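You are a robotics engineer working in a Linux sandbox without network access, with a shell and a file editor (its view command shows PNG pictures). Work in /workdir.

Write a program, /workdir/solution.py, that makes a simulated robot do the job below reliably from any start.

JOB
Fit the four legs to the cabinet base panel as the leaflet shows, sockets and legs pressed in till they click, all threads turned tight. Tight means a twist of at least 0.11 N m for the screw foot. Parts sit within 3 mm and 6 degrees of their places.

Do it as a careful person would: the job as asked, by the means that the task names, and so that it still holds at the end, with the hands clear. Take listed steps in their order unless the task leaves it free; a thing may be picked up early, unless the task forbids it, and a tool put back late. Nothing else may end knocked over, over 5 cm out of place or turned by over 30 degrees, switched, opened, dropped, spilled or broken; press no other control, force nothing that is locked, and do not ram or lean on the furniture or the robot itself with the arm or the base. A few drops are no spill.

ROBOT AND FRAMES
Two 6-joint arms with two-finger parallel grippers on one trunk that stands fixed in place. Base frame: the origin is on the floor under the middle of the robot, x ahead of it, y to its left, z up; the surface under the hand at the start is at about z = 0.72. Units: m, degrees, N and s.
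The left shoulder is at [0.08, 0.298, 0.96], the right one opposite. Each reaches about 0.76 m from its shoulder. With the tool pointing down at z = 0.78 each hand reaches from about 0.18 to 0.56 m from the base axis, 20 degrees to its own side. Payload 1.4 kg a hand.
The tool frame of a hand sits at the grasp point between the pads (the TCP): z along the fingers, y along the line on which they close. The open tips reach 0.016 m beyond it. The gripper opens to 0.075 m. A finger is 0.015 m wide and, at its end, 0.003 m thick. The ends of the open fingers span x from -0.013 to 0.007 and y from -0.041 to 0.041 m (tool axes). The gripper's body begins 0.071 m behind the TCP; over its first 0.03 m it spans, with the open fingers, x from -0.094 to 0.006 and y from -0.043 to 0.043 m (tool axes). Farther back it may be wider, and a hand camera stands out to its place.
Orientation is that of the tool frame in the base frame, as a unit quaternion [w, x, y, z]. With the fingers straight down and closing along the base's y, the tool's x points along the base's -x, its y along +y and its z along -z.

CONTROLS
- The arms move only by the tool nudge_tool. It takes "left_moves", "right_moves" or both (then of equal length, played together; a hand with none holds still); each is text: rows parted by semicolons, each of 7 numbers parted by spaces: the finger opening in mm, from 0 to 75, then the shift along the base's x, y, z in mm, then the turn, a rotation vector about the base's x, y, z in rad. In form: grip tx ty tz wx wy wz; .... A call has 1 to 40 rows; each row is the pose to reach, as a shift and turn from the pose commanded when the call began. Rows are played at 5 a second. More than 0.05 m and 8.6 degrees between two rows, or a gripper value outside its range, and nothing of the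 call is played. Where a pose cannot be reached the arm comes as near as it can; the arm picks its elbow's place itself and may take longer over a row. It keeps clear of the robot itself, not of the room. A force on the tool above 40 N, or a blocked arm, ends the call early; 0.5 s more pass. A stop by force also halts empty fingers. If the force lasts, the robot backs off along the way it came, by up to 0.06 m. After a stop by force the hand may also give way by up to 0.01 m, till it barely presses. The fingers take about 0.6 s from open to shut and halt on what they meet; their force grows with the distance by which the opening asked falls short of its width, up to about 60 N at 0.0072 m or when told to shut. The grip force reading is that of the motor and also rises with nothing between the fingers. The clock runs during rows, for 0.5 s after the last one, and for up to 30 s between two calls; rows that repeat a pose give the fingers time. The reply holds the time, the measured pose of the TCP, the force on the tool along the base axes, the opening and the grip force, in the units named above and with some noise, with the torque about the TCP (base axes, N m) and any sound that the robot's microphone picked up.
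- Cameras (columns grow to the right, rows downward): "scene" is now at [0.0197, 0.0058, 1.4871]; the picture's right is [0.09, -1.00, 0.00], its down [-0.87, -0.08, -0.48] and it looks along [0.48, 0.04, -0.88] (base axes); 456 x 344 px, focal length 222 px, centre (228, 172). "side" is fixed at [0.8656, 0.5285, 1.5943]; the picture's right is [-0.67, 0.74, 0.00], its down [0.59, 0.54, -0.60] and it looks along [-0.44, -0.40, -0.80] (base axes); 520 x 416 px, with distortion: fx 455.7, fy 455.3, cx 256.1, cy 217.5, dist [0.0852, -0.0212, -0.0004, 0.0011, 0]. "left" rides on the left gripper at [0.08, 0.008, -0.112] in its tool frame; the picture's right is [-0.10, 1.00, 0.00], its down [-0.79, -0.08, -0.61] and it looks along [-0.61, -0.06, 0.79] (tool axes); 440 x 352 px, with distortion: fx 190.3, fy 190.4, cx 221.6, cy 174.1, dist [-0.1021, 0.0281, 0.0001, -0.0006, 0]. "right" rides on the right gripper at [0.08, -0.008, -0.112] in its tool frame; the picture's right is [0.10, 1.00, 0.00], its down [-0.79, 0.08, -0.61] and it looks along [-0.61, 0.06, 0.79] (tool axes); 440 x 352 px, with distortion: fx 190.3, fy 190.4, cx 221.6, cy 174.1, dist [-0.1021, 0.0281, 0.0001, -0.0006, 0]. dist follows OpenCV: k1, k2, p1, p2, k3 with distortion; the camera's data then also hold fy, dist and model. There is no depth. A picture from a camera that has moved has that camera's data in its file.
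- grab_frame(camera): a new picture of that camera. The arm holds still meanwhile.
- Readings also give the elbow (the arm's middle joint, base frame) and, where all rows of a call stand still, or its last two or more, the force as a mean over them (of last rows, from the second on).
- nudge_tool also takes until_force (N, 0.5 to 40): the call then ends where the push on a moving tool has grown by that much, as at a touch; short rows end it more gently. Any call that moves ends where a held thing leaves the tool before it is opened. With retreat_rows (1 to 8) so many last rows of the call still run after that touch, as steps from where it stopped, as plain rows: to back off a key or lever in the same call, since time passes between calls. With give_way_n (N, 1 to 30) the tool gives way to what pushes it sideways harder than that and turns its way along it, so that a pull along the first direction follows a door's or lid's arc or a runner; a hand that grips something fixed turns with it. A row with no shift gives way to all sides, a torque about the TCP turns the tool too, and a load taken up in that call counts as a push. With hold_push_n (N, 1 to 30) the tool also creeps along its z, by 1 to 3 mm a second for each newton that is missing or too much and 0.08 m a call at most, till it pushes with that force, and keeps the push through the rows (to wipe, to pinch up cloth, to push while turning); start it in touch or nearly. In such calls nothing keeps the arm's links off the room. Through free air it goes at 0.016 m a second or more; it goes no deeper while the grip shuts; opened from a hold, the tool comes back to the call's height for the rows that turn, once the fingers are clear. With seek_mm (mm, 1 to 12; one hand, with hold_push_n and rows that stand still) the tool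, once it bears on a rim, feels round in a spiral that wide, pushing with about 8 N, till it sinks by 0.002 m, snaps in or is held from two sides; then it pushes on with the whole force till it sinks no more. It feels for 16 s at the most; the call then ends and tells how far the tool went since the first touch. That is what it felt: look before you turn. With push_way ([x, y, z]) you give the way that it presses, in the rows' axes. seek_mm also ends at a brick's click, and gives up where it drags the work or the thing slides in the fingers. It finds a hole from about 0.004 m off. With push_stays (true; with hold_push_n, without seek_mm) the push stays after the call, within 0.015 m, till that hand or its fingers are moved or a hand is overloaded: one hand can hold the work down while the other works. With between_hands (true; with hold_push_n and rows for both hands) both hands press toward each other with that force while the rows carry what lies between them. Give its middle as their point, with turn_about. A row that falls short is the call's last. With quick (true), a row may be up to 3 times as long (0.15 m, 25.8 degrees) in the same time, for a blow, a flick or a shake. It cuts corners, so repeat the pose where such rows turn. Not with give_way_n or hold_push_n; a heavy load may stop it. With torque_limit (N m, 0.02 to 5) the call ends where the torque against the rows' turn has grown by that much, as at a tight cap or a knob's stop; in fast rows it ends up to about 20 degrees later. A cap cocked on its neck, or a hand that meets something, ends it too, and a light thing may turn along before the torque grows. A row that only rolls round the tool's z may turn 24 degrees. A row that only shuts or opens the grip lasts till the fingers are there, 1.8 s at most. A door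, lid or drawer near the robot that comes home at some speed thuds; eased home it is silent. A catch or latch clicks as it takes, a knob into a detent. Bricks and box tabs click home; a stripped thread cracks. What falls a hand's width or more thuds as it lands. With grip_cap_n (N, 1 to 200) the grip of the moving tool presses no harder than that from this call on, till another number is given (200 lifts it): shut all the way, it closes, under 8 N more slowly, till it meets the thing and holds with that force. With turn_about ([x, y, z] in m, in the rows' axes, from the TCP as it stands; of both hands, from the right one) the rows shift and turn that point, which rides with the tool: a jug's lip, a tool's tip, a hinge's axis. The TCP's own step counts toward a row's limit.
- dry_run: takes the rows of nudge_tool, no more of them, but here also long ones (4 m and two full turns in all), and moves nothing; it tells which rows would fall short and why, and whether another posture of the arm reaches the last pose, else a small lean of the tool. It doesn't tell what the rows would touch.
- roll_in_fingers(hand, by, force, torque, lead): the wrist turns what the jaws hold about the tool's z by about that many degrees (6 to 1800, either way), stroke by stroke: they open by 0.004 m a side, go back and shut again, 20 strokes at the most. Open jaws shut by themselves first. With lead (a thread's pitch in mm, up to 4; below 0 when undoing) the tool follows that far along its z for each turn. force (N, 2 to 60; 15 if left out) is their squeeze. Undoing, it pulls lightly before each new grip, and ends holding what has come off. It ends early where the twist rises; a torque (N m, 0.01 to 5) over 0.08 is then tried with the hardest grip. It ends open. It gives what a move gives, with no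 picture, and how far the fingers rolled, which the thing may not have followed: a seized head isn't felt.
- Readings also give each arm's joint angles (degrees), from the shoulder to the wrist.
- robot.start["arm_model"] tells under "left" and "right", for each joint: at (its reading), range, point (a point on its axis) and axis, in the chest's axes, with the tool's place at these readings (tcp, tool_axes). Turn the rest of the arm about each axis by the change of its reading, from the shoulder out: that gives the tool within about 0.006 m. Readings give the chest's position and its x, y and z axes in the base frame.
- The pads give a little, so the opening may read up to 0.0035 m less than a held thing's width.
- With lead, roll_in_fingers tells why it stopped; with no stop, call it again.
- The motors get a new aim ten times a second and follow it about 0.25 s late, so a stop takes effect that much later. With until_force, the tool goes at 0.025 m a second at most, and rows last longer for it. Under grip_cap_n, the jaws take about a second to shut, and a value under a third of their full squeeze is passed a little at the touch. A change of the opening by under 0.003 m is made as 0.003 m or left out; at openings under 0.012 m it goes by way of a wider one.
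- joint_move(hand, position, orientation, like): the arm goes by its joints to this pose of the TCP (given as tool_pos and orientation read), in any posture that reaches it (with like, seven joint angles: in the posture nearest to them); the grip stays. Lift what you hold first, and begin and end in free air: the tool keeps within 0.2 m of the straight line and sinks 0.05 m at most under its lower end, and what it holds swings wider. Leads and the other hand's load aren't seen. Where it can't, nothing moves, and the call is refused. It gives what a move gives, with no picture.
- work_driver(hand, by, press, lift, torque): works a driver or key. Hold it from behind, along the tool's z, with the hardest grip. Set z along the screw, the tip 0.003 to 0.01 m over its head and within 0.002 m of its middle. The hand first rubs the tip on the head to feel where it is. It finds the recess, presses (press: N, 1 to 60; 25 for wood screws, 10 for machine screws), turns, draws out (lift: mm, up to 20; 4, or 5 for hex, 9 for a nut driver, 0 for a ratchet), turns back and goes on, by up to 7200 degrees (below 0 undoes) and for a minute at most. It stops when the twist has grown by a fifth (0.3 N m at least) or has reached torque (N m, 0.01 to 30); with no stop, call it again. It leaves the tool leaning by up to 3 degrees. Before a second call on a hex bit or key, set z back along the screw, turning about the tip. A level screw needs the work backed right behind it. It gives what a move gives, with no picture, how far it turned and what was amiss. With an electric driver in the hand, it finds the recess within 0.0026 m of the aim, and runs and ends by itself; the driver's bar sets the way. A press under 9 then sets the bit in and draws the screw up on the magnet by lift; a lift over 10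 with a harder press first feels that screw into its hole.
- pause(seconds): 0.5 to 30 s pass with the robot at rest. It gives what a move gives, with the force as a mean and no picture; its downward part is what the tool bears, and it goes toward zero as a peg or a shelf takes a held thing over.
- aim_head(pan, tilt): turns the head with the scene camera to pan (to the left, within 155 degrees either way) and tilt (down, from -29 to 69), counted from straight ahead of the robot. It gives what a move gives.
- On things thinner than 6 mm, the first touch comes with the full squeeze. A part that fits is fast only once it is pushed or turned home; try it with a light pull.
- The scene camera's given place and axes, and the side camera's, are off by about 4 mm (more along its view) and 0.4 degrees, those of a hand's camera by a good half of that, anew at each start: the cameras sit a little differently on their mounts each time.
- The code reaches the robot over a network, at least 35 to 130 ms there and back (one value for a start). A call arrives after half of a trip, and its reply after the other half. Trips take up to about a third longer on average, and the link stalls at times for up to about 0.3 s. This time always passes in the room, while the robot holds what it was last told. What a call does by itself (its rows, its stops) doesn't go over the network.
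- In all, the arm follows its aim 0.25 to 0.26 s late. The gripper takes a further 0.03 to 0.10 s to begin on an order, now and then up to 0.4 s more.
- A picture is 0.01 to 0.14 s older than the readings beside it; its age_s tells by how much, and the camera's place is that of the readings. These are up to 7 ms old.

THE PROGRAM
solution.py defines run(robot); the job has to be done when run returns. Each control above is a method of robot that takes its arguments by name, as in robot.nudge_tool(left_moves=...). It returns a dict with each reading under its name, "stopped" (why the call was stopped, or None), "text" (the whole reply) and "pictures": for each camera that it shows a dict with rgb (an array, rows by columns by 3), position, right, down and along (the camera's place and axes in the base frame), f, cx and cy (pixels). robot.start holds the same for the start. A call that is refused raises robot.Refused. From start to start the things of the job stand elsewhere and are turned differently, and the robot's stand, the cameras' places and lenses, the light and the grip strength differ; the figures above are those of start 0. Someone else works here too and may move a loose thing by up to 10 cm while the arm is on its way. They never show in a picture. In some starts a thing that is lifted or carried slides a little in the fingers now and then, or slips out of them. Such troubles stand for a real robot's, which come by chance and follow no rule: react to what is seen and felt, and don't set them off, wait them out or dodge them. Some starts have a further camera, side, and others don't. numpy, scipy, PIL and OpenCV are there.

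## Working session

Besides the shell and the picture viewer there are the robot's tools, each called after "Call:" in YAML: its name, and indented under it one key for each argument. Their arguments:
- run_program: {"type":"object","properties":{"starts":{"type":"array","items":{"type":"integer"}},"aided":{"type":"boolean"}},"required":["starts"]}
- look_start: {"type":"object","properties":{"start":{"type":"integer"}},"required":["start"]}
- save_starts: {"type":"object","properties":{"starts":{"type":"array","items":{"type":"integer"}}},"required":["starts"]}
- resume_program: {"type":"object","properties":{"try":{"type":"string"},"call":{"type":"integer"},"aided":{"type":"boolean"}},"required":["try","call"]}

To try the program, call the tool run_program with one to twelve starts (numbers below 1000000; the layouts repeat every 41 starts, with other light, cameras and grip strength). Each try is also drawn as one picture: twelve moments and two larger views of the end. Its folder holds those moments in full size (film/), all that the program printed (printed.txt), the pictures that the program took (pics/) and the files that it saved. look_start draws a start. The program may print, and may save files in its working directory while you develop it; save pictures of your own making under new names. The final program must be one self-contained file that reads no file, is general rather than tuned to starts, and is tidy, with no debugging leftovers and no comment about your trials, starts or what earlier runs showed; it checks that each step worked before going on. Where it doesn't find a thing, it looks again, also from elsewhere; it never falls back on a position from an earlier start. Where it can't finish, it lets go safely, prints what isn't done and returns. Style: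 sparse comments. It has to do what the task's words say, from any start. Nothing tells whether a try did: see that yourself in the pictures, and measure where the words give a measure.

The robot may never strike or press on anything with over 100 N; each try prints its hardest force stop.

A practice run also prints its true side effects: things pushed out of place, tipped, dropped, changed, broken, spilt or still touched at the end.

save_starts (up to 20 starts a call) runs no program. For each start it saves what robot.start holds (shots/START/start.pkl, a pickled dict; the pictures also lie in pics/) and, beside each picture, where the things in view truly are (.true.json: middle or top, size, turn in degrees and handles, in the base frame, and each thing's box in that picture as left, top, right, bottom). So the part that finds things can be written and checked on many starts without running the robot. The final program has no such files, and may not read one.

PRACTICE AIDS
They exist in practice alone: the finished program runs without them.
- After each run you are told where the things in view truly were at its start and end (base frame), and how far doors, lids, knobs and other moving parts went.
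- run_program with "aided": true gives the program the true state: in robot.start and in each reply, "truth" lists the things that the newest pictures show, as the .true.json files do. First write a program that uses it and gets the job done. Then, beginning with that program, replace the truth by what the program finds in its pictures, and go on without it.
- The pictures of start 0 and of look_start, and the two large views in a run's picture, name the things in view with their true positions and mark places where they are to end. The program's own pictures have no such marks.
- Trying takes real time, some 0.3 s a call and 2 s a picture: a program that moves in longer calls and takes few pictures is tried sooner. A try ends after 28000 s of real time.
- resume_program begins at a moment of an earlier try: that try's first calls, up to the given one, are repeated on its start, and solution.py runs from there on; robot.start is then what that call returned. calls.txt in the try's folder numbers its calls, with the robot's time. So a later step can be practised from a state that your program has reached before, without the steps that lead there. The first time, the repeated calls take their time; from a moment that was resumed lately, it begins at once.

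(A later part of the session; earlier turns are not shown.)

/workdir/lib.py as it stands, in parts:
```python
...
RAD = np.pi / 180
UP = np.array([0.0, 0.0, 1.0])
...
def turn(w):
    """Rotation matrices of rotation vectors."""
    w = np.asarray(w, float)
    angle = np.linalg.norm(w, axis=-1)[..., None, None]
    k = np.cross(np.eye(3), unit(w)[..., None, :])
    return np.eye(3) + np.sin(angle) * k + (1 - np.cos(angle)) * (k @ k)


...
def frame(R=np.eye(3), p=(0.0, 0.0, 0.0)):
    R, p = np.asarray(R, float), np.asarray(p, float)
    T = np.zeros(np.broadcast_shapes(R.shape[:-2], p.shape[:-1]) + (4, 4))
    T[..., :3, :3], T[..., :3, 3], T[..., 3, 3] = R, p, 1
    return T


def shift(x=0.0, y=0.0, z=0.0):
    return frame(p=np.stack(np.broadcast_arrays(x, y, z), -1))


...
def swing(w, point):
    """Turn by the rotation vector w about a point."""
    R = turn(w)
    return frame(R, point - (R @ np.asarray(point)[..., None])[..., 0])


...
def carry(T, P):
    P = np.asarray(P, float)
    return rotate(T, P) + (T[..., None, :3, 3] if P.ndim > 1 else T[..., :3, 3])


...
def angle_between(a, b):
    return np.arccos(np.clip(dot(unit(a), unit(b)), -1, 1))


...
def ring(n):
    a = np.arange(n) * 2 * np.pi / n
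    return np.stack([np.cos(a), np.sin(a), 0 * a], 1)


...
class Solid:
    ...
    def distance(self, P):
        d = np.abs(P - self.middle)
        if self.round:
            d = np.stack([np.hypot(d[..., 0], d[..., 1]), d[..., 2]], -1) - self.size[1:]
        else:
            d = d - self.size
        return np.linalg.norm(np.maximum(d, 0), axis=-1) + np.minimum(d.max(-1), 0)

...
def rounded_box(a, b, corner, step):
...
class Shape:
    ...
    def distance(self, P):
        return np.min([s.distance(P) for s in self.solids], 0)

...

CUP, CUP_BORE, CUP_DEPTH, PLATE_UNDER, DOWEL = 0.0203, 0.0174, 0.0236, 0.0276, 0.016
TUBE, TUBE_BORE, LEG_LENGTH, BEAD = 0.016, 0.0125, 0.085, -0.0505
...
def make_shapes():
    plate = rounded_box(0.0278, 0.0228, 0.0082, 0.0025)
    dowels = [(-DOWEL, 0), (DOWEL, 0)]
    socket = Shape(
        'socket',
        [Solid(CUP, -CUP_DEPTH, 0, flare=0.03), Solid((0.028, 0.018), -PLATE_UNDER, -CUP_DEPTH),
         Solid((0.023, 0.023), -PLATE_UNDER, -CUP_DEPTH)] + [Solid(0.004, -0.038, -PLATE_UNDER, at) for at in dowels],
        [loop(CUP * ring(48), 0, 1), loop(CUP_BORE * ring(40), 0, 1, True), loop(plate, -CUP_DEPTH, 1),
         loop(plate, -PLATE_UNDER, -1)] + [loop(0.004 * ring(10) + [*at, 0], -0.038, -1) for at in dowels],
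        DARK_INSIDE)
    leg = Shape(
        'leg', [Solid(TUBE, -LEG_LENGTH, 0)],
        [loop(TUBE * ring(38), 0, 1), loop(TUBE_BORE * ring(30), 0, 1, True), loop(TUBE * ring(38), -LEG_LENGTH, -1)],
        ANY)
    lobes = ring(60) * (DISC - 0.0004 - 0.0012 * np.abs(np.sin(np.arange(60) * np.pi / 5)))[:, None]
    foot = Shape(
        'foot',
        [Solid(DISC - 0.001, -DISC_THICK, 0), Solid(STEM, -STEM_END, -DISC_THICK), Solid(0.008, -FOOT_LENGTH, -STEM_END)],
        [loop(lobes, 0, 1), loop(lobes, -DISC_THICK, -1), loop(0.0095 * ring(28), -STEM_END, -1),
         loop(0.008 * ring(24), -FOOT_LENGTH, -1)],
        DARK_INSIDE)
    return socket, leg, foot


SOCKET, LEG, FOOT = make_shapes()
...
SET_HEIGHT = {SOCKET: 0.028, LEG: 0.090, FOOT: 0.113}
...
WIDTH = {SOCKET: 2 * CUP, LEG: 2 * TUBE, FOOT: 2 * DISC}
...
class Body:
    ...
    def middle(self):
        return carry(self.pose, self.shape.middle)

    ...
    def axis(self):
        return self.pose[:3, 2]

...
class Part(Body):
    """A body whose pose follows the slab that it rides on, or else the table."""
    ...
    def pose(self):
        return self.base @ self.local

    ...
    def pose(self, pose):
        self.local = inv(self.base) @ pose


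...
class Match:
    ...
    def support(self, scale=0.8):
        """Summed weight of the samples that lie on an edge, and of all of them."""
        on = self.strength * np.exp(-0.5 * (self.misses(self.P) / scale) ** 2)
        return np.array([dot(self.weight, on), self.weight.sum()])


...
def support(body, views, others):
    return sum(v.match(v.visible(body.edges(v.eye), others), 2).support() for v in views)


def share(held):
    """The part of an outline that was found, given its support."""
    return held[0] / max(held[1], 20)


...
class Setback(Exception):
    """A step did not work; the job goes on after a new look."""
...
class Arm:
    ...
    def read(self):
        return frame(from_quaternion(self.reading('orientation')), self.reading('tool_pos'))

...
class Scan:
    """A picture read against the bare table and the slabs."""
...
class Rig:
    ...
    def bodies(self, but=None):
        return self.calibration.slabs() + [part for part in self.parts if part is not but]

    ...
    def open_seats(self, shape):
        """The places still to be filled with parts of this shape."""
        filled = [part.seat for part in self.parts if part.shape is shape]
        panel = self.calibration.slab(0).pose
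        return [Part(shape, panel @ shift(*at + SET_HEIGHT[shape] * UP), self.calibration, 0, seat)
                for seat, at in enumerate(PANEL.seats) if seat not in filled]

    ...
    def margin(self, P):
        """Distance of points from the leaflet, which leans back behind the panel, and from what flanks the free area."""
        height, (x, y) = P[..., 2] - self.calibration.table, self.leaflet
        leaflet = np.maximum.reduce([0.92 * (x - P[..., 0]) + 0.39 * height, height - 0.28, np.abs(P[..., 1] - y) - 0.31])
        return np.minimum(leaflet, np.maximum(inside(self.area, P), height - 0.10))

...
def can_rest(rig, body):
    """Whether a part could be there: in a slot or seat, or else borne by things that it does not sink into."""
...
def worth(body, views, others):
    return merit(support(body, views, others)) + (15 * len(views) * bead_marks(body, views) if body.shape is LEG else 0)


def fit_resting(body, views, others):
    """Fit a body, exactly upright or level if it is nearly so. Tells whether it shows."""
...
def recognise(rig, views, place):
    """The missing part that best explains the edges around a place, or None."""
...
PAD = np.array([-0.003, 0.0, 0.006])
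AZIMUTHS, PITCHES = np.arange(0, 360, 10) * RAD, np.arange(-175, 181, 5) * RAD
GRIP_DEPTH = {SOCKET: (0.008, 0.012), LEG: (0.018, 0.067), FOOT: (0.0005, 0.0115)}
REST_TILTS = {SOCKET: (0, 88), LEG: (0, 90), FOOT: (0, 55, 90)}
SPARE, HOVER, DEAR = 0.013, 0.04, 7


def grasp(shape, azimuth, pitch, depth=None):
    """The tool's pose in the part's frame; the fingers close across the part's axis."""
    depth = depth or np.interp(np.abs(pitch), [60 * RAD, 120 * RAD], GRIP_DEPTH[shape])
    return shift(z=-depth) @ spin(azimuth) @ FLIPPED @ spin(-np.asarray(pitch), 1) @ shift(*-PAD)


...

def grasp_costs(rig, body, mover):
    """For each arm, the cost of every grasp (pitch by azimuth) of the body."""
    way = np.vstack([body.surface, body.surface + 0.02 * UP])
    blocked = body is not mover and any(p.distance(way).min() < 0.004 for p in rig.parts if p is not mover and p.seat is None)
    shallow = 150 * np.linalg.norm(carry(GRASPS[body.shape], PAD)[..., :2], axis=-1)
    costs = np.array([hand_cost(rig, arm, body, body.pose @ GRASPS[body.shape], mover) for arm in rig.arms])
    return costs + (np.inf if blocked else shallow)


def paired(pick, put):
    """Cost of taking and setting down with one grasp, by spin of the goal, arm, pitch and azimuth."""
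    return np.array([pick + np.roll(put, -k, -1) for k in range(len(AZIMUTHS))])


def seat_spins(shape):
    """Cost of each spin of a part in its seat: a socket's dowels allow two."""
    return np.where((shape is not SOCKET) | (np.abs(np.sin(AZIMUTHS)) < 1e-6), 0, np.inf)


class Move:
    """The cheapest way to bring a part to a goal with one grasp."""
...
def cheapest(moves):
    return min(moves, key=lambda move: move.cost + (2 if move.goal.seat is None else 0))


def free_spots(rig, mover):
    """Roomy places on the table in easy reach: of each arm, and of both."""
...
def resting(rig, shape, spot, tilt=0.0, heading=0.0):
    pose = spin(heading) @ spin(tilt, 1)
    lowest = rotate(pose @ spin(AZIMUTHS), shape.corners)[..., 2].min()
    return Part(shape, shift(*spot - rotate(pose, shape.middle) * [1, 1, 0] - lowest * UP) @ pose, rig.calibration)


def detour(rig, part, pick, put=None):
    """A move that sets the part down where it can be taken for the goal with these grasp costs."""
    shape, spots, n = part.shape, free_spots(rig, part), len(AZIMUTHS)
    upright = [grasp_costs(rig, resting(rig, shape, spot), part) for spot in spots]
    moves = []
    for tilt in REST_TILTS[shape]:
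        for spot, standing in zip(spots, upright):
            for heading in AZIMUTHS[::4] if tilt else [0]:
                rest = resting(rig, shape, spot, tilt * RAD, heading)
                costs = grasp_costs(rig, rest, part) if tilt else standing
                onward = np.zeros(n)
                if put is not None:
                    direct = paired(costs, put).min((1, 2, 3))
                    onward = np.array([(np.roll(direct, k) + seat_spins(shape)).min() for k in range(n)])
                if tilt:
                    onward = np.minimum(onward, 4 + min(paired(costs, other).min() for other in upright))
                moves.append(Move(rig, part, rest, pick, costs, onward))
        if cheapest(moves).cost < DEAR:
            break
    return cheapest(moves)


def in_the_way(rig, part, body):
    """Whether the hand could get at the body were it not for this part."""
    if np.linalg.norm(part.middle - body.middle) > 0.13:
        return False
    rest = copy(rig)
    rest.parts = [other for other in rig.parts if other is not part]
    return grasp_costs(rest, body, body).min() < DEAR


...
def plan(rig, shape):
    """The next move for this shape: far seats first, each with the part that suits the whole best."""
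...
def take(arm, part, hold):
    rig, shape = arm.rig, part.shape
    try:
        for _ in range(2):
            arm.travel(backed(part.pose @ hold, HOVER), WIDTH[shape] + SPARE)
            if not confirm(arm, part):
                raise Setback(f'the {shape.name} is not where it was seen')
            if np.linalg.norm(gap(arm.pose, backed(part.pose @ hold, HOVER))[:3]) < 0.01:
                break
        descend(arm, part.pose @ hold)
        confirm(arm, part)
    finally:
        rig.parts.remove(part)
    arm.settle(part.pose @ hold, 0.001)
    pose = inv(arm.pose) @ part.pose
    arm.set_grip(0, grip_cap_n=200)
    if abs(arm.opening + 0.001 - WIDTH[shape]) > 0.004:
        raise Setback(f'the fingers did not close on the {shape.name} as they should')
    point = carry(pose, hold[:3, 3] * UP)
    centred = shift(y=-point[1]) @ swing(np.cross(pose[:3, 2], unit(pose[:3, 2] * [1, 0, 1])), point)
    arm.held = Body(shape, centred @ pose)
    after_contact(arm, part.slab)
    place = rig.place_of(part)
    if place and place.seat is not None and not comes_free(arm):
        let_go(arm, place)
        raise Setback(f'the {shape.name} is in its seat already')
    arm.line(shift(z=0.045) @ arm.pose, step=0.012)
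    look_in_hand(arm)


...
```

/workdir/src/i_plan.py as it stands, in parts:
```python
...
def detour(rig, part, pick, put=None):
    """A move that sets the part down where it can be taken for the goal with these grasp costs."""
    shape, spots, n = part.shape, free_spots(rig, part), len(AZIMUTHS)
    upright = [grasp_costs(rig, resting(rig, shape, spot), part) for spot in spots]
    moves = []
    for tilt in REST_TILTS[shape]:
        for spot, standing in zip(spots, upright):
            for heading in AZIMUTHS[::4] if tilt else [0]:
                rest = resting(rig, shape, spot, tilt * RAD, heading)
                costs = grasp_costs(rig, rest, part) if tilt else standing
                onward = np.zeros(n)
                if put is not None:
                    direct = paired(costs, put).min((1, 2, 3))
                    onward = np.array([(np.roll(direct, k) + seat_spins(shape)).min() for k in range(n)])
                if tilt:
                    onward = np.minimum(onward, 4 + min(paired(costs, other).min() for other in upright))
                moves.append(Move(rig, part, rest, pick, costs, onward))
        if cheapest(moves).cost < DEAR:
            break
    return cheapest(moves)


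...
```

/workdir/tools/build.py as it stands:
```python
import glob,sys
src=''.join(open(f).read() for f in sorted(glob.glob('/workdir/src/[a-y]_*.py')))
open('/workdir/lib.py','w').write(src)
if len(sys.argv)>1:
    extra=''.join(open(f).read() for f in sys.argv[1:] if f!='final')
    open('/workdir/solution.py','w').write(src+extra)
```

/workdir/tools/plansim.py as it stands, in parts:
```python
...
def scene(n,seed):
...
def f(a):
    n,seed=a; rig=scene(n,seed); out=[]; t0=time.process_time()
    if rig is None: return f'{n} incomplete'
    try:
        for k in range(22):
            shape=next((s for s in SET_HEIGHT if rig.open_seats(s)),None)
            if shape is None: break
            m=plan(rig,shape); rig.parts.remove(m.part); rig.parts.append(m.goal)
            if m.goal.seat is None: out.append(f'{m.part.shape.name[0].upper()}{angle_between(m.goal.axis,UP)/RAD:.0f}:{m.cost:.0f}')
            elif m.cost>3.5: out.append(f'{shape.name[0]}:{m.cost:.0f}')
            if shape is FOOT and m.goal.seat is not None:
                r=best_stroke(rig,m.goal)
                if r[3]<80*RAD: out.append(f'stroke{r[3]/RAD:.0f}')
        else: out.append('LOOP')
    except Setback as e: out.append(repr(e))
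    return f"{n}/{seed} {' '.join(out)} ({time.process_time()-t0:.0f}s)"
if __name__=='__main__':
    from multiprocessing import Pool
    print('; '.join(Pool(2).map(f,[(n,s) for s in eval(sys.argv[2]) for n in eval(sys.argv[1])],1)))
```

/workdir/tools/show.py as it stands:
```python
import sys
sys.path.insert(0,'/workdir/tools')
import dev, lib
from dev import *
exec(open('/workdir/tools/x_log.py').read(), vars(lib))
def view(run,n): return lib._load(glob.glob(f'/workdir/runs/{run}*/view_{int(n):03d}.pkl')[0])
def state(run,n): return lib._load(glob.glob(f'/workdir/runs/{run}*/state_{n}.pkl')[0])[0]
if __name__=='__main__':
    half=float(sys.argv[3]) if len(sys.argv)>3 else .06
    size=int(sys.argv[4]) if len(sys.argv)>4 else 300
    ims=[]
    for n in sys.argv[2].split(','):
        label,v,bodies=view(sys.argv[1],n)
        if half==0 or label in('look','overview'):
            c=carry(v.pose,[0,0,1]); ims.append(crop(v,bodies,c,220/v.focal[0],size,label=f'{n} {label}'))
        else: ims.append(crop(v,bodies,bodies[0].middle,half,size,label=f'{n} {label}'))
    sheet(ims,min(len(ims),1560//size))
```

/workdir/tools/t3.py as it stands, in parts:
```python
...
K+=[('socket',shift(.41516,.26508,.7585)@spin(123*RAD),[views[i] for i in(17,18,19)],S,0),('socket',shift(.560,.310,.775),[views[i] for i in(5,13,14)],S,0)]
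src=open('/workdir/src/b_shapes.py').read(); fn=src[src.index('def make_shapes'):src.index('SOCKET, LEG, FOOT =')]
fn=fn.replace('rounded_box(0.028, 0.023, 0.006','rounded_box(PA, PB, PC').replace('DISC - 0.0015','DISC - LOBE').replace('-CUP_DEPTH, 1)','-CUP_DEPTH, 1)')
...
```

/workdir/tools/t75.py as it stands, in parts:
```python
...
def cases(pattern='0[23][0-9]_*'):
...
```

View /workdir/v/a.png

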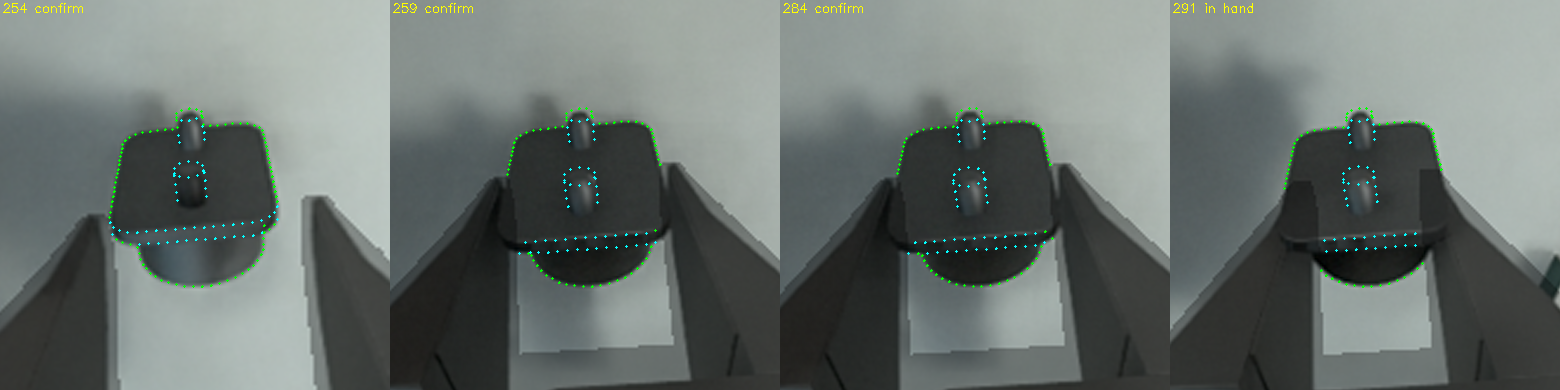

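```bash
cd /workdir; cp -r src bak/src_1500; python3 - <<'E'
import re
p='src/i_plan.py'; s=open(p).read()
s=s.replace('''GRIP_DEPTH = {SOCKET: (0.008, 0.012), LEG: (0.018, 0.067), FOOT: (0.0005, 0.0115)}
REST_TILTS = {SOCKET: (0, 88), LEG: (0, 90), FOOT: (0, 55, 90)}
''','''REST_TILTS = {SOCKET: (0, 35, 108), LEG: (0, 90), FOOT: (0, 55, 90)}
''')
s=s.replace('''def grasp(shape, azimuth, pitch, depth=None):
    """The tool's pose in the part's frame; the fingers close across the part's axis."""
    depth = depth or np.interp(np.abs(pitch), [60 * RAD, 120 * RAD], GRIP_DEPTH[shape])
''','''def by_plate(pitch):
    """Whether fingers at this pitch meet a socket's plate before its cup."""
    return (pitch < -57 * RAD) | (pitch > 92 * RAD)


def grip_depth(shape, pitch):
    if shape is SOCKET:
        return np.where(by_plate(pitch), CUP_DEPTH, 0.008)
    return np.interp(np.abs(pitch), [60 * RAD, 120 * RAD], (0.018, 0.067) if shape is LEG else (0.0005, 0.0115))


def grasp(shape, azimuth, pitch, depth=None):
    """The tool's pose in the part's frame; the fingers close across the part's axis."""
    depth = depth or grip_depth(shape, pitch)
''')
s=s.replace('''def grasp_costs(rig, body, mover):''','''def square_on(shape):
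    """Cost of each spin of a part that must be met square: a socket's dowels and plate allow two."""
    return np.where((shape is not SOCKET) | (np.abs(np.sin(AZIMUTHS)) < 1e-6), 0, np.inf)


def plate_costs(shape):
    return np.where(by_plate(PITCHES[:, None]), 2 + square_on(shape), 0) if shape is SOCKET else 0


def grasp_costs(rig, body, mover):''')
s=s.replace('''    return costs + (np.inf if blocked else shallow)
''','''    return costs + (np.inf if blocked else shallow) + (plate_costs(body.shape) if body is mover else 0)
''')
s=s.replace('''def seat_spins(shape):
    """Cost of each spin of a part in its seat: a socket's dowels allow two."""
    return np.where((shape is not SOCKET) | (np.abs(np.sin(AZIMUTHS)) < 1e-6), 0, np.inf)


''','')
s=s.replace('seat_spins','square_on')
a=s.index('def detour('); b=s.index('def in_the_way')
s=s[:a]+'''def detour(rig, part, pick, put=None):
    """A move that sets the part down where it can be taken for the goal with these grasp costs, or be set up further."""
    shape, spots, n = part.shape, free_spots(rig, part), len(AZIMUTHS)
    moves, staging = [], np.inf
    for tilt in REST_TILTS[shape]:
        steeper = staging
        for spot, heading in product(spots, AZIMUTHS[::4] if tilt else [0]):
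            rest = resting(rig, shape, spot, tilt * RAD, heading)
            costs, onward = grasp_costs(rig, rest, part), np.zeros(n)
            if put is not None:
                again = costs + plate_costs(shape)
                direct = paired(again, put).min((1, 2, 3))
                onward = np.array([(np.roll(direct, k) + square_on(shape)).min() for k in range(n)])
                onward = np.minimum(onward, 2 + (again.min(-1) + steeper).min())
            staging = np.minimum(staging, costs.min(-1) + onward.min())
            moves.append(Move(rig, part, rest, pick, costs, onward))
        if cheapest(moves).cost < DEAR:
            break
    return cheapest(moves)


'''+s[b:]
open(p,'w').write(s)
p='src/j_hands.py'; s=open(p).read()
s=s.replace('''    if abs(arm.opening + 0.001 - WIDTH[shape]) > 0.004:
''','''    width = PLATE_WIDTH if shape is SOCKET and carry(hold, PAD)[2] < -0.02 else WIDTH[shape]
    if abs(arm.opening + 0.001 - width) > 0.004:
''')
open(p,'w').write(s)
p='src/b_shapes.py'; s=open(p).read()
s=s.replace('CUP, CUP_BORE, CUP_DEPTH, PLATE_UNDER, DOWEL = 0.0203, 0.0174, 0.0236, 0.0276, 0.016','CUP, CUP_BORE, CUP_DEPTH, PLATE_UNDER, PLATE_WIDTH, DOWEL = 0.0203, 0.0174, 0.0236, 0.0276, 0.0456, 0.016')
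s=s.replace('rounded_box(0.0278, 0.0228, 0.0082, 0.0025)','rounded_box(0.0278, PLATE_WIDTH / 2, 0.0082, 0.0025)')
open(p,'w').write(s)
E
python3 tools/build.py; cd tools; cat > t83.py <<'E'
from plansim import *
import lib
COM={SOCKET:np.array([0,0,-.016]),FOOT:np.array([0,0,-.013]),LEG:np.array([0,0,-.0425])}
def settle(rig,part):
    P=(part.shape.rims[0] if part.shape is SOCKET else part.shape.corners)-COM[part.shape]
    if part.shape is LEG or angle_between(part.axis,UP)<3*RAD: return
    R=part.pose[:3,:3]; c=carry(part.pose,COM[part.shape])
    for k in range(600):
        opts=turn(ring(24)*.5*RAD)@R; h=-(P@opts[:,2].T).min(0)
        if h.min()>-(P@R[2]).min()-1e-9: break
        R=opts[h.argmin()]
    c[2]=rig.calibration.table-(P@R[2]).min()
    part.pose=frame(R,c-R@COM[part.shape])
def g(a):
    n,seed,kind=a; rig=scene(n,0); out=[]; t0=time.process_time(); rng=np.random.default_rng(seed*50+n)
    if rig is None: return f'{n} incomplete'
    shape={'s':SOCKET,'f':FOOT,'l':LEG}[kind]
    for sh in SET_HEIGHT:
        mine=[p for p in rig.parts if p.shape is sh]; seats=rig.open_seats(sh); k=rng.integers(4)
        for i,(p,s) in enumerate(zip(mine,seats)):
            rig.parts.remove(p)
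            if sh is not shape or i!=k: rig.parts.append(s)
        if sh is shape: break
    while 1:
        spot=np.array([rng.uniform(.27,.56),rng.uniform(-.6,.5),.72])
        if min(b.distance(spot+.01*UP) for b in rig.bodies())>.05 and rig.margin(spot)>.05: break
    from scipy.spatial.transform import Rotation
    part=Part(shape,frame(Rotation.random(random_state=seed*50+n).as_matrix(),spot),rig.calibration)
    if shape is LEG: part=resting(rig,LEG,spot,rng.choice([90,90,180])*RAD,rng.uniform(0,7))
    settle(rig,part); rig.parts.append(part)
    out.append(f'{spot[:2].round(2)} {angle_between(part.axis,UP)/RAD:.0f}')
    try:
        for k in range(7):
            m=plan(rig,shape)
            if isinstance(m,Push): out.append('push'); break
            rig.parts.remove(m.part); rig.parts.append(m.goal)
            pitch=np.arctan2(-m.hold[2,0],-m.hold[2,2])/RAD
            if m.goal.seat is not None: out.append(f'seat p{pitch:.0f} c{m.cost:.0f}'); break
            t=angle_between(m.goal.axis,UP)/RAD; settle(rig,m.goal)
            out.append(f'>{m.part.shape.name[0]}{t:.0f}~{angle_between(m.goal.axis,UP)/RAD:.0f} p{pitch:.0f} c{m.cost:.0f}')
        else: out.append('LOOP')
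    except Setback as e: out.append(repr(e))
    return f"{n}/{seed} {' '.join(out)} ({time.process_time()-t0:.0f}s)"
if __name__=='__main__':
    from multiprocessing import Pool
    for r in Pool(2).imap(g,[(n,s,sys.argv[3]) for s in eval(sys.argv[2]) for n in eval(sys.argv[1])],1): print(r,flush=True)
E
time timeout 560 python3 t83.py "range(0,40)" "[0]" s
```

```text
0/0 [0.27 0.29] 96 >s35~29 p75 c2 seat p30 c1 (10s)
1/0 [0.28 0.23] 117 >s35~29 p90 c3 seat p30 c1 (10s)
2/0 [ 0.29 -0.3 ] 0 seat p0 c0 (1s)
3/0 [0.32 0.21] 96 >s35~29 p65 c2 seat p15 c0 (11s)
4/0 [0.29 0.07] 29 seat p5 c0 (1s)
5 incomplete
6/0 [0.38 0.49] 117 >s108~108 p-125 c8 >s35~29 p70 c3 seat p20 c1 (25s)
7/0 [0.43 0.5 ] 180 Setback('no socket can be brought to its place') (14s)
8/0 [0.33 0.3 ] 28 seat p30 c2 (1s)
9 incomplete
10/0 [ 0.31 -0.04] 108 >s35~0 p85 c3 seat p25 c1 (11s)
11/0 [ 0.28 -0.44] 96 seat p55 c3 (1s)
12 incomplete
13/0 [ 0.35 -0.52] 180 >s108~108 p-145 c8 >s35~0 p85 c2 seat p-10 c0 (24s)
14 incomplete
15/0 [0.28 0.03] 108 >s35~0 p80 c2 seat p-5 c0 (10s)
16/0 [ 0.39 -0.5 ] 180 push (4s)
17/0 [0.32 0.01] 108 >s35~28 p85 c2 seat p-5 c0 (11s)
18/0 [0.29 0.47] 180 Setback('no socket can be brought to its place') (13s)
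19/0 [ 0.29 -0.26] 53 seat p25 c1 (1s)
20 incomplete
21/0 [0.3  0.09] 0 seat p30 c1 (1s)
22 incomplete
23 incomplete
24/0 [0.3  0.22] 117 >s35~29 p90 c4 seat p35 c1 (10s)
25/0 [ 0.27 -0.36] 96 >s35~29 p90 c3 seat p10 c0 (9s)
26/0 [0.32 0.01] 117 >s35~29 p90 c3 seat p-40 c2 (9s)
27 incomplete
28 incomplete
29/0 [ 0.35 -0.46] 29 seat p-25 c1 (0s)
30 incomplete
31/0 [0.29 0.14] 28 seat p-5 c0 (1s)
32/0 [0.36 0.16] 96 >s35~29 p-50 c2 seat p30 c1 (9s)
33/0 [0.34 0.05] 96 >s35~29 p70 c2 seat p30 c1 (9s)
34 incomplete
35/0 [ 0.27 -0.1 ] 96 >s35~29 p75 c2 seat p5 c0 (9s)
36/0 [ 0.31 -0.24] 108 >s35~0 p80 c2 seat p-10 c1 (9s)
37 incomplete
38 incomplete
39 incomplete
real	1m54.418s
user	3m31.738s
sys	0m6.744s
```

```bash
cd /workdir; python3 - <<'E'
p='src/i_plan.py'; s=open(p).read()
s=s.replace('''                again = costs + plate_costs(shape)
                direct = paired(again, put).min((1, 2, 3))
                onward = np.array([(np.roll(direct, k) + square_on(shape)).min() for k in range(n)])
                onward = np.minimum(onward, 2 + (again.min(-1) + steeper).min())
''','''                direct = paired(costs, put).min((1, 2, 3))
                staged = 2 + (paired(plate_costs(shape), costs).min(-1) + steeper).min((1, 2))
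                onward = np.minimum(staged, [(np.roll(direct, k) + square_on(shape)).min() for k in range(n)])
''')
s=s.replace('SOCKET: (0, 35, 108)','SOCKET: (0, 35, 108, 180)')
open(p,'w').write(s)
E
python3 tools/build.py; cd tools; time timeout 560 python3 t83.py "[6,7,13,16,18]" "[0]" s;  timeout 400 python3 t83.py "[0,1,2,3,4,6,7,8,10,11,13,15,16,17,18,19,21,24,25,26,29,31,32,33,35,36]" "[1]" s
```

```text
6/0 [0.38 0.49] 117 >s108~108 p-125 c8 >s35~29 p70 c3 seat p20 c1 (31s)
7/0 [0.43 0.5 ] 180 >s180~180 p-180 c12 >s108~108 p150 c8 >s35~0 p85 c2 seat p-5 c0 (53s)
13/0 [ 0.35 -0.52] 180 >s108~108 p-145 c8 >s35~0 p85 c2 seat p-10 c0 (30s)
16/0 [ 0.39 -0.5 ] 180 push (4s)
18/0 [0.29 0.47] 180 >s180~180 p-180 c13 >s108~108 p-145 c8 >s35~0 p85 c2 seat p-10 c0 (54s)
0/1 [0.35 0.49] 96 >s35~29 p75 c2 seat p30 c1 (9s)
1/1 [ 0.36 -0.32] 29 >s0~0 p-10 c2 seat p25 c1 (2s)
2/1 [ 0.27 -0.33] 117 >s35~29 p90 c3 seat p-10 c0 (9s)
3/1 [0.28 0.31] 29 seat p20 c2 (0s)
4/1 [0.31 0.42] 96 >s35~29 p80 c2 seat p20 c1 (8s)
6/1 [0.27 0.48] 96 push (5s)
7/1 [ 0.32 -0.13] 29 seat p5 c0 (1s)
8/1 [0.33 0.33] 180 >s108~108 p160 c8 >s35~0 p70 c2 seat p0 c0 (29s)
10/1 [ 0.28 -0.54] 53 seat p45 c1 (0s)
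11/1 [0.56 0.5 ] 29 seat p45 c2 (0s)
13/1 [ 0.32 -0.2 ] 180 >s108~108 p150 c8 >s35~0 p85 c2 seat p-10 c0 (30s)
15/1 [ 0.28 -0.44] 96 >s35~29 p75 c2 seat p5 c0 (8s)
16/1 [ 0.37 -0.44] 108 >s35~29 p70 c3 seat p30 c1 (9s)
17/1 [ 0.31 -0.03] 29 seat p-25 c1 (0s)
18/1 [ 0.32 -0.42] 29 seat p45 c2 (0s)
19/1 [ 0.4  -0.59] 96 >s35~29 p85 c2 seat p10 c0 (9s)
21/1 [ 0.28 -0.02] 108 >s35~0 p85 c2 seat p-5 c0 (9s)
24/1 [0.49 0.47] 96 >s35~28 p-55 c2 seat p15 c0 (10s)
25/1 [0.31 0.13] 29 seat p30 c1 (1s)
26/1 [ 0.29 -0.24] 108 >s35~0 p85 c2 seat p0 c0 (9s)
29/1 [0.29 0.42] 180 >s108~108 p150 c8 >s35~0 p80 c2 seat p-5 c0 (36s)
31/1 [0.33 0.4 ] 96 >s35~29 p75 c2 seat p10 c0 (9s)
32/1 [0.36 0.45] 117 >s35~29 p85 c3 seat p-5 c0 (9s)
33/1 [0.28 0.09] 108 >s35~0 p80 c2 seat p0 c0 (10s)
35/1 [ 0.33 -0.26] 118 >s35~29 p90 c4 seat p35 c1 (9s)
36/1 [ 0.31 -0.16] 108 >s35~0 p75 c2 seat p0 c0 (9s)
real	1m51.554s
user	2m46.983s
sys	0m5.305s
```

```bash
cd /workdir/tools; cat > t84.py <<'E'
import t83
from t83 import *
def plan2(rig,shape):
    part=[p for p in rig.parts if p.seat is None and p.shape is shape][0]
    c=grasp_costs(rig,part,part)
    print(part.middle.round(3),part.axis.round(2),part.pose[:3,0].round(2),'min',c.min(), 'near',[round(b.distance(part.surface).min(),3) for b in rig.bodies(part)])
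    for a in range(2):
        print([(round(PITCHES[i]/RAD),int(c[a,i].argmin())*10,round(c[a,i].min(),1)) for i in range(len(PITCHES)) if np.isfinite(c[a,i].min())])
    raise Setback('x')
t83.plan=plan2
g((16,0,'s')); g((6,1,'s'))
E
python3 t84.py | sed 's/np.float64//g'
```

```text
[ 0.4  -0.51  0.74] [-0. -0. -1.] [-0.99 -0.16  0.  ] min inf near [(0.351), (0.746), (0.059), (0.95), (0.958), (0.107), (0.098), (0.855), (0.864), (0.286), (0.172), (0.634), (0.655), (0.409)]
[]
[]
[0.29 0.48 0.74] [-0.99 -0.03 -0.11] [ 0.03 -1.   -0.  ] min inf near [(0.329), (0.079), (0.719), (0.119), (0.19), (0.938), (0.925), (0.174), (0.269), (0.846), (0.831), (0.358), (0.611), (0.644)]
[]
[]
```

```bash
cd /workdir/tools; ls ../shots | tr '\n' ' '; sed -i 's/m=plan(rig,shape); rig.parts.remove(m.part); rig.parts.append(m.goal)/m=plan(rig,shape)\n            if isinstance(m,Push): out.append("push"); break\n            rig.parts.remove(m.part); rig.parts.append(m.goal)/' plansim.py; time timeout 570 python3 plansim.py "range(41)" "[0,1]"
```

```text
0 1 10 11 12 13 14 15 16 17 18 19 2 20 21 22 23 24 25 26 27 28 29 3 30 31 32 33 34 35 36 37 38 39 4 5 6 7 8 9 
real	9m30.011s
user	0m0.204s
sys	0m0.014s
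```

```bash
cd /workdir/tools; pkill -f plansim; sed -i "s/    print('; '.join(Pool(2).map(f,\[(n,s) for s in eval(sys.argv\[2\]) for n in eval(sys.argv\[1\])\],1)))/    for r in Pool(2).imap(f,[(n,s) for s in eval(sys.argv[2]) for n in eval(sys.argv[1])],1): print(r,end='; ',flush=True)/" plansim.py; tail -3 plansim.py; time timeout 570 python3 plansim.py "range(40)" "[0]"
```

```text
if __name__=='__main__':
    from multiprocessing import Pool
    for r in Pool(2).imap(f,[(n,s) for s in eval(sys.argv[2]) for n in eval(sys.argv[1])],1): print(r,end='; ',flush=True)
0/0  (28s); 1/0  (28s); 2/0 Setback('no foot can be brought to its place') (42s); 3/0 push (37s); 4/0  (36s); 5 incomplete; 6/0  (35s); 7/0 push (40s); 8/0 L90:2 (46s); 9 incomplete; 10/0 s:5 (27s); 11/0  (28s); 12 incomplete; 13/0  (35s); 14 incomplete; 15/0  (34s); 16/0 F55:2 (38s); 17/0 L90:2 (38s); 18/0 push (39s); 19/0  (29s); 20 incomplete; 21/0  (35s); 22 incomplete; 23 incomplete; 24/0 F55:2 (34s); 25/0 push (61s); 26/0 L90:2 (41s); 27 incomplete; 28 incomplete; 29/0 L90:3 (37s); 30 incomplete; 31/0  (34s); 32/0 push (33s); 33/0  (28s); 34 incomplete; 35/0 L90:4 (46s); 36/0  (34s); 37 incomplete; 38 incomplete; 39 incomplete; 
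real	7m58.442s
user	15m36.833s
sys	0m9.977s
```

```bash
cd /workdir; cat tools/build.py; sed -i 's/out.append("push")/out.append("push "+m.part.shape.name+str(m.part.middle.round(2))+str(m.part.axis.round(2)))/' tools/plansim.py; cp lib.py /tmp/lib_new.py; cat bak/src_1500/[a-y]_*.py > lib.py; cd tools; timeout 280 python3 plansim.py "[2,3,7,18,25,32]" "[0]"; echo; cp /tmp/lib_new.py ../lib.py;  timeout 280 python3 plansim.py "[2,3,7,18,25,32]" "[0]"
```

```text
import glob,sys
src=''.join(open(f).read() for f in sorted(glob.glob('/workdir/src/[a-y]_*.py')))
open('/workdir/lib.py','w').write(src)
if len(sys.argv)>1:
    extra=''.join(open(f).read() for f in sys.argv[1:] if f!='final')
    open('/workdir/solution.py','w').write(src+extra)
2/0 Setback('no foot can be brought to its place') (43s); 3/0 push foot[0.56 0.32 0.74][-0.07 -0.82  0.57] (38s); 7/0 push foot[0.57 0.3  0.74][ 0.21 -0.79  0.57] (37s); 18/0 push foot[0.57 0.33 0.74][ 0.21 -0.79  0.57] (38s); 25/0 push foot[ 0.58 -0.45  0.74][-0.77  0.28  0.57] (65s); 32/0 push foot[0.62 0.32 0.74][-0.14  0.81  0.57] (34s); 
2/0 Setback('no foot can be brought to its place') (46s); 3/0 push foot[0.56 0.32 0.74][-0.07 -0.82  0.57] (40s); 7/0 push foot[0.57 0.3  0.74][ 0.21 -0.79  0.57] (40s); 18/0 push foot[0.57 0.33 0.74][ 0.21 -0.79  0.57] (42s); 25/0 push foot[ 0.58 -0.45  0.74][-0.77  0.28  0.57] (67s); 32/0 push foot[0.62 0.32 0.74][-0.14  0.81  0.57] (36s); 
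```

```bash
cd /workdir; cat tools/t75.py tools/t74.py; sed -n '/^def fit_body/,$p' src/c_view.py
```

```text
# replay inspections of feet and sockets
from show import *
import re,os
def cases(pattern='0[23][0-9]_*'):
    for f in sorted(glob.glob(f'/workdir/runs/{pattern}/dev.txt')):
        run=f.split('/')[3]
        if int(run[:3])<23 or run[:3] in('024','025','026') or run in('029_start218',): continue
        L=open(f).read().split('\n'); states=[int(m.group(1)) for l in L if (m:=re.search(r'-- state (\d+)',l))]
        calls=sorted(int(os.path.basename(p)[5:-4]) for p in glob.glob(f'/workdir/runs/{run}/view_*.pkl')); prev=0; seen=set()
        for l in L:
            m=re.match(r'(\d+) \d+s (inspect|overview|places|-- state|  push|  confirm|  in hand)',l)
            if not m: continue
            n=int(m.group(1))
            k=re.search(r'inspect \[(.*?)\] (foot|socket)\[(.*?)\]/(\d+) ([\d.]+) TRUE\[(.*?)\] tilt (\d+)',l)
            if k:
                vs=[c for c in calls if prev<c<=n]; st=[s for s in states if s>=n]
                est=np.array(eval(k.group(3))); true=est+np.array(k.group(6).split(),float)/1000
                key=tuple((true*50).round())
                if st and 2<=len(vs)<=3 and key not in seen:
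                    seen.add(key); yield run,n,vs,st[0],np.array(eval(k.group(1))),k.group(2),est,true,int(k.group(7))
            prev=n
if __name__=='__main__':
  part=int(sys.argv[1]); out=[]; t0=time.time()
  for i,(run,n,vs,st,place,kind,est,true,tilt) in enumerate(cases()):
    if i%2!=part or kind not in sys.argv[2]: continue
    rig=state(run,st); shape={'foot':FOOT,'socket':SOCKET}[kind]
    rig.parts=[p for p in rig.parts if np.linalg.norm(p.middle-est)>.01]; rig.missing=lambda:[shape]
    views=[view(run,c)[1] for c in vs[:2]]
    dark,odd=Scan(views[0],rig).spots(); place=next((s for _,s in dark+odd if np.linalg.norm(s-place)<.04),place)
    b=lib.recognise(rig,views,place)
    if b is None: print(run[-3:],n,kind,'none'); continue
    e=np.linalg.norm(b.middle-true)*1000; dt=angle_between(b.axis,UP)/RAD-tilt; sh=share(support(b,views,rig.bodies()))
    out.append((e,abs(dt),sh))
    if e>7 or abs(dt)>4.5: print(run[-3:],n,kind,tilt,'err %.1f tilt %.1f share %.2f'%(e,dt,sh),flush=True)
  o=np.array(out); print(len(o),'tilt err',np.percentile(o[:,1],[50,90]),'share',np.percentile(o[:,2],[0,5,10,25,50]),'t',round((time.time()-t0)/len(o),1))
from show import *
rig=state('030_start229',660); bad=rig.parts.pop()
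for ns,place in (((657,660),[.57,-.601,.743]),((49,52),[.576,-.606,.742])):
  try: views=[view('030_start229',n)[1] for n in ns]
  except Exception as e: print(e); continue
  place=np.array(place); dark,odd=Scan(views[0],rig).spots()
  print([(round(s,1),p.round(3)) for s,p in dark[:3]],[(round(s,1),p.round(3)) for s,p in odd[:3]])
  place=next((spot for _,spot in dark+odd if np.linalg.norm(spot-place)<.04),place); print(place.round(3))
  others=rig.bodies(); above=[v.from_above(place) for v in views]
  for b in search_body(FOOT,rotations_of(FOOT),above,others,place+.004*UP,(.024,.024,.016),12):
    ok=fit_resting(b,views,others)
    print(b.middle.round(3),round(angle_between(b.axis,UP)/RAD),ok,can_rest(rig,b),support(b,views,others),round(worth(b,views,others),1))
def fit_body(body, views, others, prior=None, reaches=(4, 3, 2, 2)):
    """Move the body onto its edges in the views. prior(pose) gives misses in units of their spread."""
    prior = prior or close_to(body.pose, 0.01, 0.01, 20 * RAD, 40 * RAD)
    for reach in reaches:
        matches = [v.match(v.visible(body.edges(v.eye), others), reach) for v in views]
        local = [carry(inv(body.pose), m.P) for m in matches]
        for scale in (reach / 1.5, reach / 2.5):
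            miss = prior(body.pose)
            J = np.stack([prior(nudged(body.pose, 1e-5 * e)) - miss for e in np.eye(6)], 1) / 1e-5
            H, g = J.T @ J + np.diag([1e3] * 3 + [3] * 3), J.T @ miss
            for m, P in zip(matches, local):
                miss, J, w = m.unswollen(carry(body.pose, P), body.pose[:3, 3], scale)
                H, g = H + J.T @ (J * w[:, None]) / EDGE_NOISE ** 2, g + J.T @ (w * miss) / EDGE_NOISE ** 2
            body.pose = nudged(body.pose, -np.linalg.solve(H, g))
    return support(body, views, others)


def support(body, views, others):
    return sum(v.match(v.visible(body.edges(v.eye), others), 2).support() for v in views)


def share(held):
    """The part of an outline that was found, given its support."""
    return held[0] / max(held[1], 20)


def true_mount(picture, mount, opening):
    """The camera's pose in the tool frame, corrected by where it sees the fingers."""
    view, (P, *rest) = View(picture), finger_edges(opening)
    view.pose, offset = mount, np.zeros(3)
    for reach in (10, 7, 4, 3, 2):
        match = view.match([P + offset] + rest, reach)
        for scale in (reach / 1.5, reach / 3):
            miss, J, w = match.linear(P + offset, offset, scale)
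            J = J[:, :3]
            offset -= np.linalg.solve(J.T @ (J * w[:, None]) + np.eye(3) / 0.004 ** 2, J.T @ (w * miss) + offset / 0.004 ** 2)
    return shift(*-offset) @ mount


def edge_maps(view):
    """For 16 directions, how well each pixel passes for a sharp signed edge, then for one of either sign."""
    fine, coarse = (np.array(np.gradient(cv2.GaussianBlur(view.tones, (0, 0), size), axis=(1, 0))) for size in (1.1, 3.5))
    slope = np.sqrt((fine ** 2 + coarse ** 2).sum((0, 3)) + (0.4 + 0.004 * view.grey) ** 2)
    rise = np.tensordot(ring(16)[:, :2], fine, 1) / slope[..., None]
    maps = np.vstack([np.maximum(rise[..., 0], 0), np.linalg.norm(rise, axis=-1)]) ** 4 - 0.15
    return (maps * view.free).astype(np.float32)


def edge_scores(shape, poses, view, others, middle, places):
    """How well each pose fits the edges in a view from above, when its middle is slid to each of the places."""
    slide = np.round((view.pixels(places) - view.pixels(middle)) / 2).astype(int)
    low, size = slide.min(0), np.ptp(slide, axis=0) + 1
    edges = shape.edges(carry(inv(poses), view.eye))
    count = edges[-1].shape[1]
    best = np.argsort(-edges[-1] * (1 + np.arange(count) % 2), 1)[:, :count // 2]
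    P, tangent, outward, style, weight = (a[np.arange(len(poses))[:, None], best] for a in edges)
    P = carry(poses, P)
    q, n = view.normals(P, rotate(poses, tangent), rotate(poses, outward))
    for body in others + view.held:
        if body.distance(middle) < 0.08:
            weight = weight * ~body.hides(P, view.eye, 0.004)
    heading = np.arctan2(n[..., 1], n[..., 0]) + np.pi * (style[..., 0] < 0)
    kind = np.round(heading / (np.pi / 8)).astype(int) % 16 + 16 * ~style.any(-1)
    pad = 40 + int(np.abs(slide).max())
    windows = np.lib.stride_tricks.sliding_window_view(np.pad(view.maps, ((0, 0), (pad, pad), (pad, pad))), size[::-1], (1, 2))
    at = np.clip(np.round(q / 2).astype(int) + low + pad, 0, np.array(windows.shape[2:0:-1]) - 1)
    index = (slide[:, 1] - low[1]) * size[0] + slide[:, 0] - low[0]
    return np.array([(w @ windows[kind[i], at[i, :, 1], at[i, :, 0]].reshape(len(w), -1))[index]
                     for i, w in enumerate(weight.astype(np.float32))])


def search_body(shape, rotations, views, others, middle, extent, keep):
    """Try the shape in all these rotations with its middle around a point; the best distinct poses."""
    steps = [np.arange(-e, e + 1e-6, 0.002) for e in extent]
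    places = middle + np.stack(np.meshgrid(*steps), -1).reshape(-1, 3)
    poses, scores = frame(rotations, middle - rotations @ shape.middle), np.zeros(len(rotations))
    for batch in np.array_split(np.arange(len(poses)), len(poses) // 200 + 1):
        total = sum(edge_scores(shape, poses[batch], view, others, middle, places) for view in views)
        poses[batch, :3, 3] += places[total.argmax(1)] - middle
        scores[batch] = total.max(1)
    found = []
    for i in np.argsort(-scores):
        if all(unlike(shape, poses[i], other.pose) for other in found):
            found.append(Body(shape, poses[i]))
        if len(found) == keep:
            break
    return found


def unlike(shape, A, B, distance=0.008, angle=20 * RAD):
    twisted = shape is SOCKET and abs(dot(A[:3, 0], B[:3, 0])) < np.cos(1.3 * angle)
    return twisted or np.linalg.norm(A[:3, 3] - B[:3, 3]) > distance or angle_between(A[:3, 2], B[:3, 2]) > angle
```

```bash
cd /workdir/tools; cat > t85.py <<'E'
from t75 import *
def lik(rig, bodies, views, counts):
    def rated(body):
        valid = fit_resting(body, views, others) and can_rest(rig, body)
        return worth(body, views, others), valid, body
    others, shakes = rig.bodies(), np.random.default_rng(0).normal(size=(8, 6)) * np.repeat([0.0015, 6 * RAD], 3)
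    options = [rated(body) for body in bodies]
    for count in counts:
        ranked = sorted(options, key=lambda o: -o[0])[:count]
        options += [rated(Body(b.shape, shift(*x[:3]) @ swing(x[3:], b.middle) @ b.pose)) for _, _, b in ranked for x in shakes]
    return max([(10, None)] + [(value, body) for value, valid, body in options if valid], key=lambda option: option[0])[1]
for run,n,vs,st,place,kind,est,true,tilt in cases():
    if (run[-3:],n) not in (('229',55),('194',1058),('196',1172),('229',660)) and len(vs)<3: continue
    rig=state(run,st); shape={'foot':FOOT,'socket':SOCKET}[kind]
    rig.parts=[p for p in rig.parts if np.linalg.norm(p.middle-est)>.01]; rig.missing=lambda:[shape]
    V=[view(run,c)[1] for c in vs]
    dark,odd=Scan(V[0],rig).spots(); place=next((s for _,s in dark+odd if np.linalg.norm(s-place)<.04),place)
    for k in range(2,len(V)+1):
      for counts in ((1,),(3,1)):
        lib.likeliest=lambda r,b,v:lik(r,b,v,counts); t0=time.time()
        b=lib.recognise(rig,V[:k],place)
        if b is None: print(run[-3:],n,kind,k,counts,'none'); continue
        e=np.linalg.norm(b.middle-true)*1000; dt=angle_between(b.axis,UP)/RAD-tilt; sh=share(support(b,V[:k],rig.bodies()))
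        print(run[-3:],n,kind,tilt,k,counts,'err %.1f tilt %.1f share %.2f t %.1f'%(e,dt,sh,time.time()-t0),flush=True)
E
timeout 560 python3 t85.py
```

```text
194 1058 foot 0 2 (1,) err 20.3 tilt 176.0 share 0.48 t 1.2
194 1058 foot 0 2 (3, 1) err 20.1 tilt 180.0 share 0.50 t 2.5
194 1058 foot 0 3 (1,) err 2.4 tilt 0.0 share 0.70 t 1.9
194 1058 foot 0 3 (3, 1) err 2.4 tilt 0.0 share 0.70 t 4.4
196 1172 foot 0 2 (1,) err 22.4 tilt 180.0 share 0.79 t 1.4
196 1172 foot 0 2 (3, 1) err 22.4 tilt 180.0 share 0.79 t 3.1
229 55 foot 55 2 (1,) err 15.9 tilt 36.3 share 0.50 t 1.2
229 55 foot 55 2 (3, 1) err 14.5 tilt 23.3 share 0.53 t 2.6
229 55 foot 55 3 (1,) err 1.8 tilt -0.5 share 0.69 t 1.7
229 55 foot 55 3 (3, 1) err 1.8 tilt -0.5 share 0.69 t 3.6
```

```bash
cd /workdir; ls -d runs/*196; grep -n -B12 -A8 "^1172 " runs/028_start196/dev.txt | cut -c1-170; cd tools; python3 show.py 028_start196 1169,1172 0.06 420
```

```text
runs/028_start196
271-1129 1815s   ! {'torque_limit': 0.1} stopped in row 3 (left hand): the torque grew by the amount asked; the commanded pose is now the measured one None [-6.2, 2.9, -2
272-1130 1816s   twist 1081 by 0.3 True M [ 0.04 -0.06  0.08] F [-4.3  3.3 -1.7] w 46.2 panel [540.6   1.   89.8] [([0.605, 0.13, 0.825], 60.0, 0)] []
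273-1133 1819s   thread left -82 0.32
274-1135 1823s -- state 1135 real 2083
275-1135 1823s PLAN right foot[0.464, -0.345, 0.745]/0 -> 1 foot[0.478, -0.129, 0.835]/0 cost 0.45 pitch -5 tool tilts [5, 5] cpu 1.6
276-1141 1836s   confirm True 0.90/75 [-0.1 -0.1 -0.1 -0.   0.  -0.1] TRUE[-2.8 -1.6  0.1] tilt 0 est 0.0
277-1148 1844s   confirm True 0.89/72 [ 0.2  0.  -0.1  0.   0.  -0. ] TRUE[-3.  -1.6  0.2] tilt 0 est 0.0
278-1153 1850s   in hand True 0.71/50 [ 0.1 -0.1  0.1 -0.  -0.   0.1] w 45.9 0:0.99/22 2:0.95/88 TRUE[-3.1 -1.5 -0. ] tilt 0 est 0.3
279-1153 1850s FAULT drop
280-1157 1858s SETBACK Setback('the foot slipped out of the fingers')
281-1159 1860s -- state 1159 real 2110
282-1165 1870s overview 0:0.85/510 1:0.99/166 2:0.96/166 missing ['foot']
283:1172 1881s inspect [0.46, -0.345, 0.766] foot[0.463, -0.345, 0.746]/0 0.88 TRUE[-2.3 -0.4 -1.1] tilt 0 est 0.0
284:1172 1881s -- state 1172 real 2127
285:1172 1881s PLAN right foot[0.463, -0.345, 0.746]/0 -> 1 foot[0.478, -0.128, 0.835]/0 cost 0.29 pitch -5 tool tilts [5, 5] cpu 1.4
286-1175 1890s   confirm True 0.86/75 [ 0.  -0.1 -0.2  0.  -0.   0.2] TRUE[-2.4 -0.3 -0.9] tilt 0 est 0.0
287-1180 1896s   confirm True 0.89/72 [-0.  -0.5 -0.5 -0.  -0.  -0.2] TRUE[-2.4  0.2 -0.4] tilt 0 est 0.0
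288-1189 1905s   in hand True 0.67/50 [-0.5 -0.1 -0.3  0.  -0.  -0.1] w 45.9 0:0.99/20 2:0.96/88 TRUE[-2.5  0.2 -0.3] tilt 0 est 0.1
289-1192 1910s   in hand True 0.69/50 [-0.2 -0.  -0.1  0.   0.  -0.1] w 45.9 0:0.82/341 1:0.98/111 2:0.93/64 TRUE[-2.3 -0.7 -1.1] tilt 0 est 0.2
290-1195 1912s   in hand True 0.86/49 [-0.4  0.   0.1  0.1  1.6 -0.2] w 45.9 0:0.82/313 1:0.98/110 2:0.91/61 TRUE[-2.2 -0.4 -0.7] tilt 0 est 1.4
291-1205 1925s   push 4  [ 0.1  0.  14.2] -> [ 1.1  0.5  0.1  0.3 -0.1  0.1] F [3.3 3.2 7.1]
292-1209 1930s -- state 1209 real 2171
293-1209 1930s STROKE right [  5. 195. 160.]Traceback (most recent call last):
  File "/workdir/tools/show.py", line 13, in <module>
    label,v,bodies=view(sys.argv[1],n)
                   ~~~~^^^^^^^^^^^^^^^
  File "/workdir/tools/show.py", line 6, in view
    def view(run,n): return lib._load(glob.glob(f'/workdir/runs/{run}*/view_{int(n):03d}.pkl')[0])
                                      ~~~~~~~~~~~~~~~~~~~~~~~~~~~~~~~~~~~~~~~~~~~~~~~~~~~~~~~~^^^
IndexError: list index out of range
```

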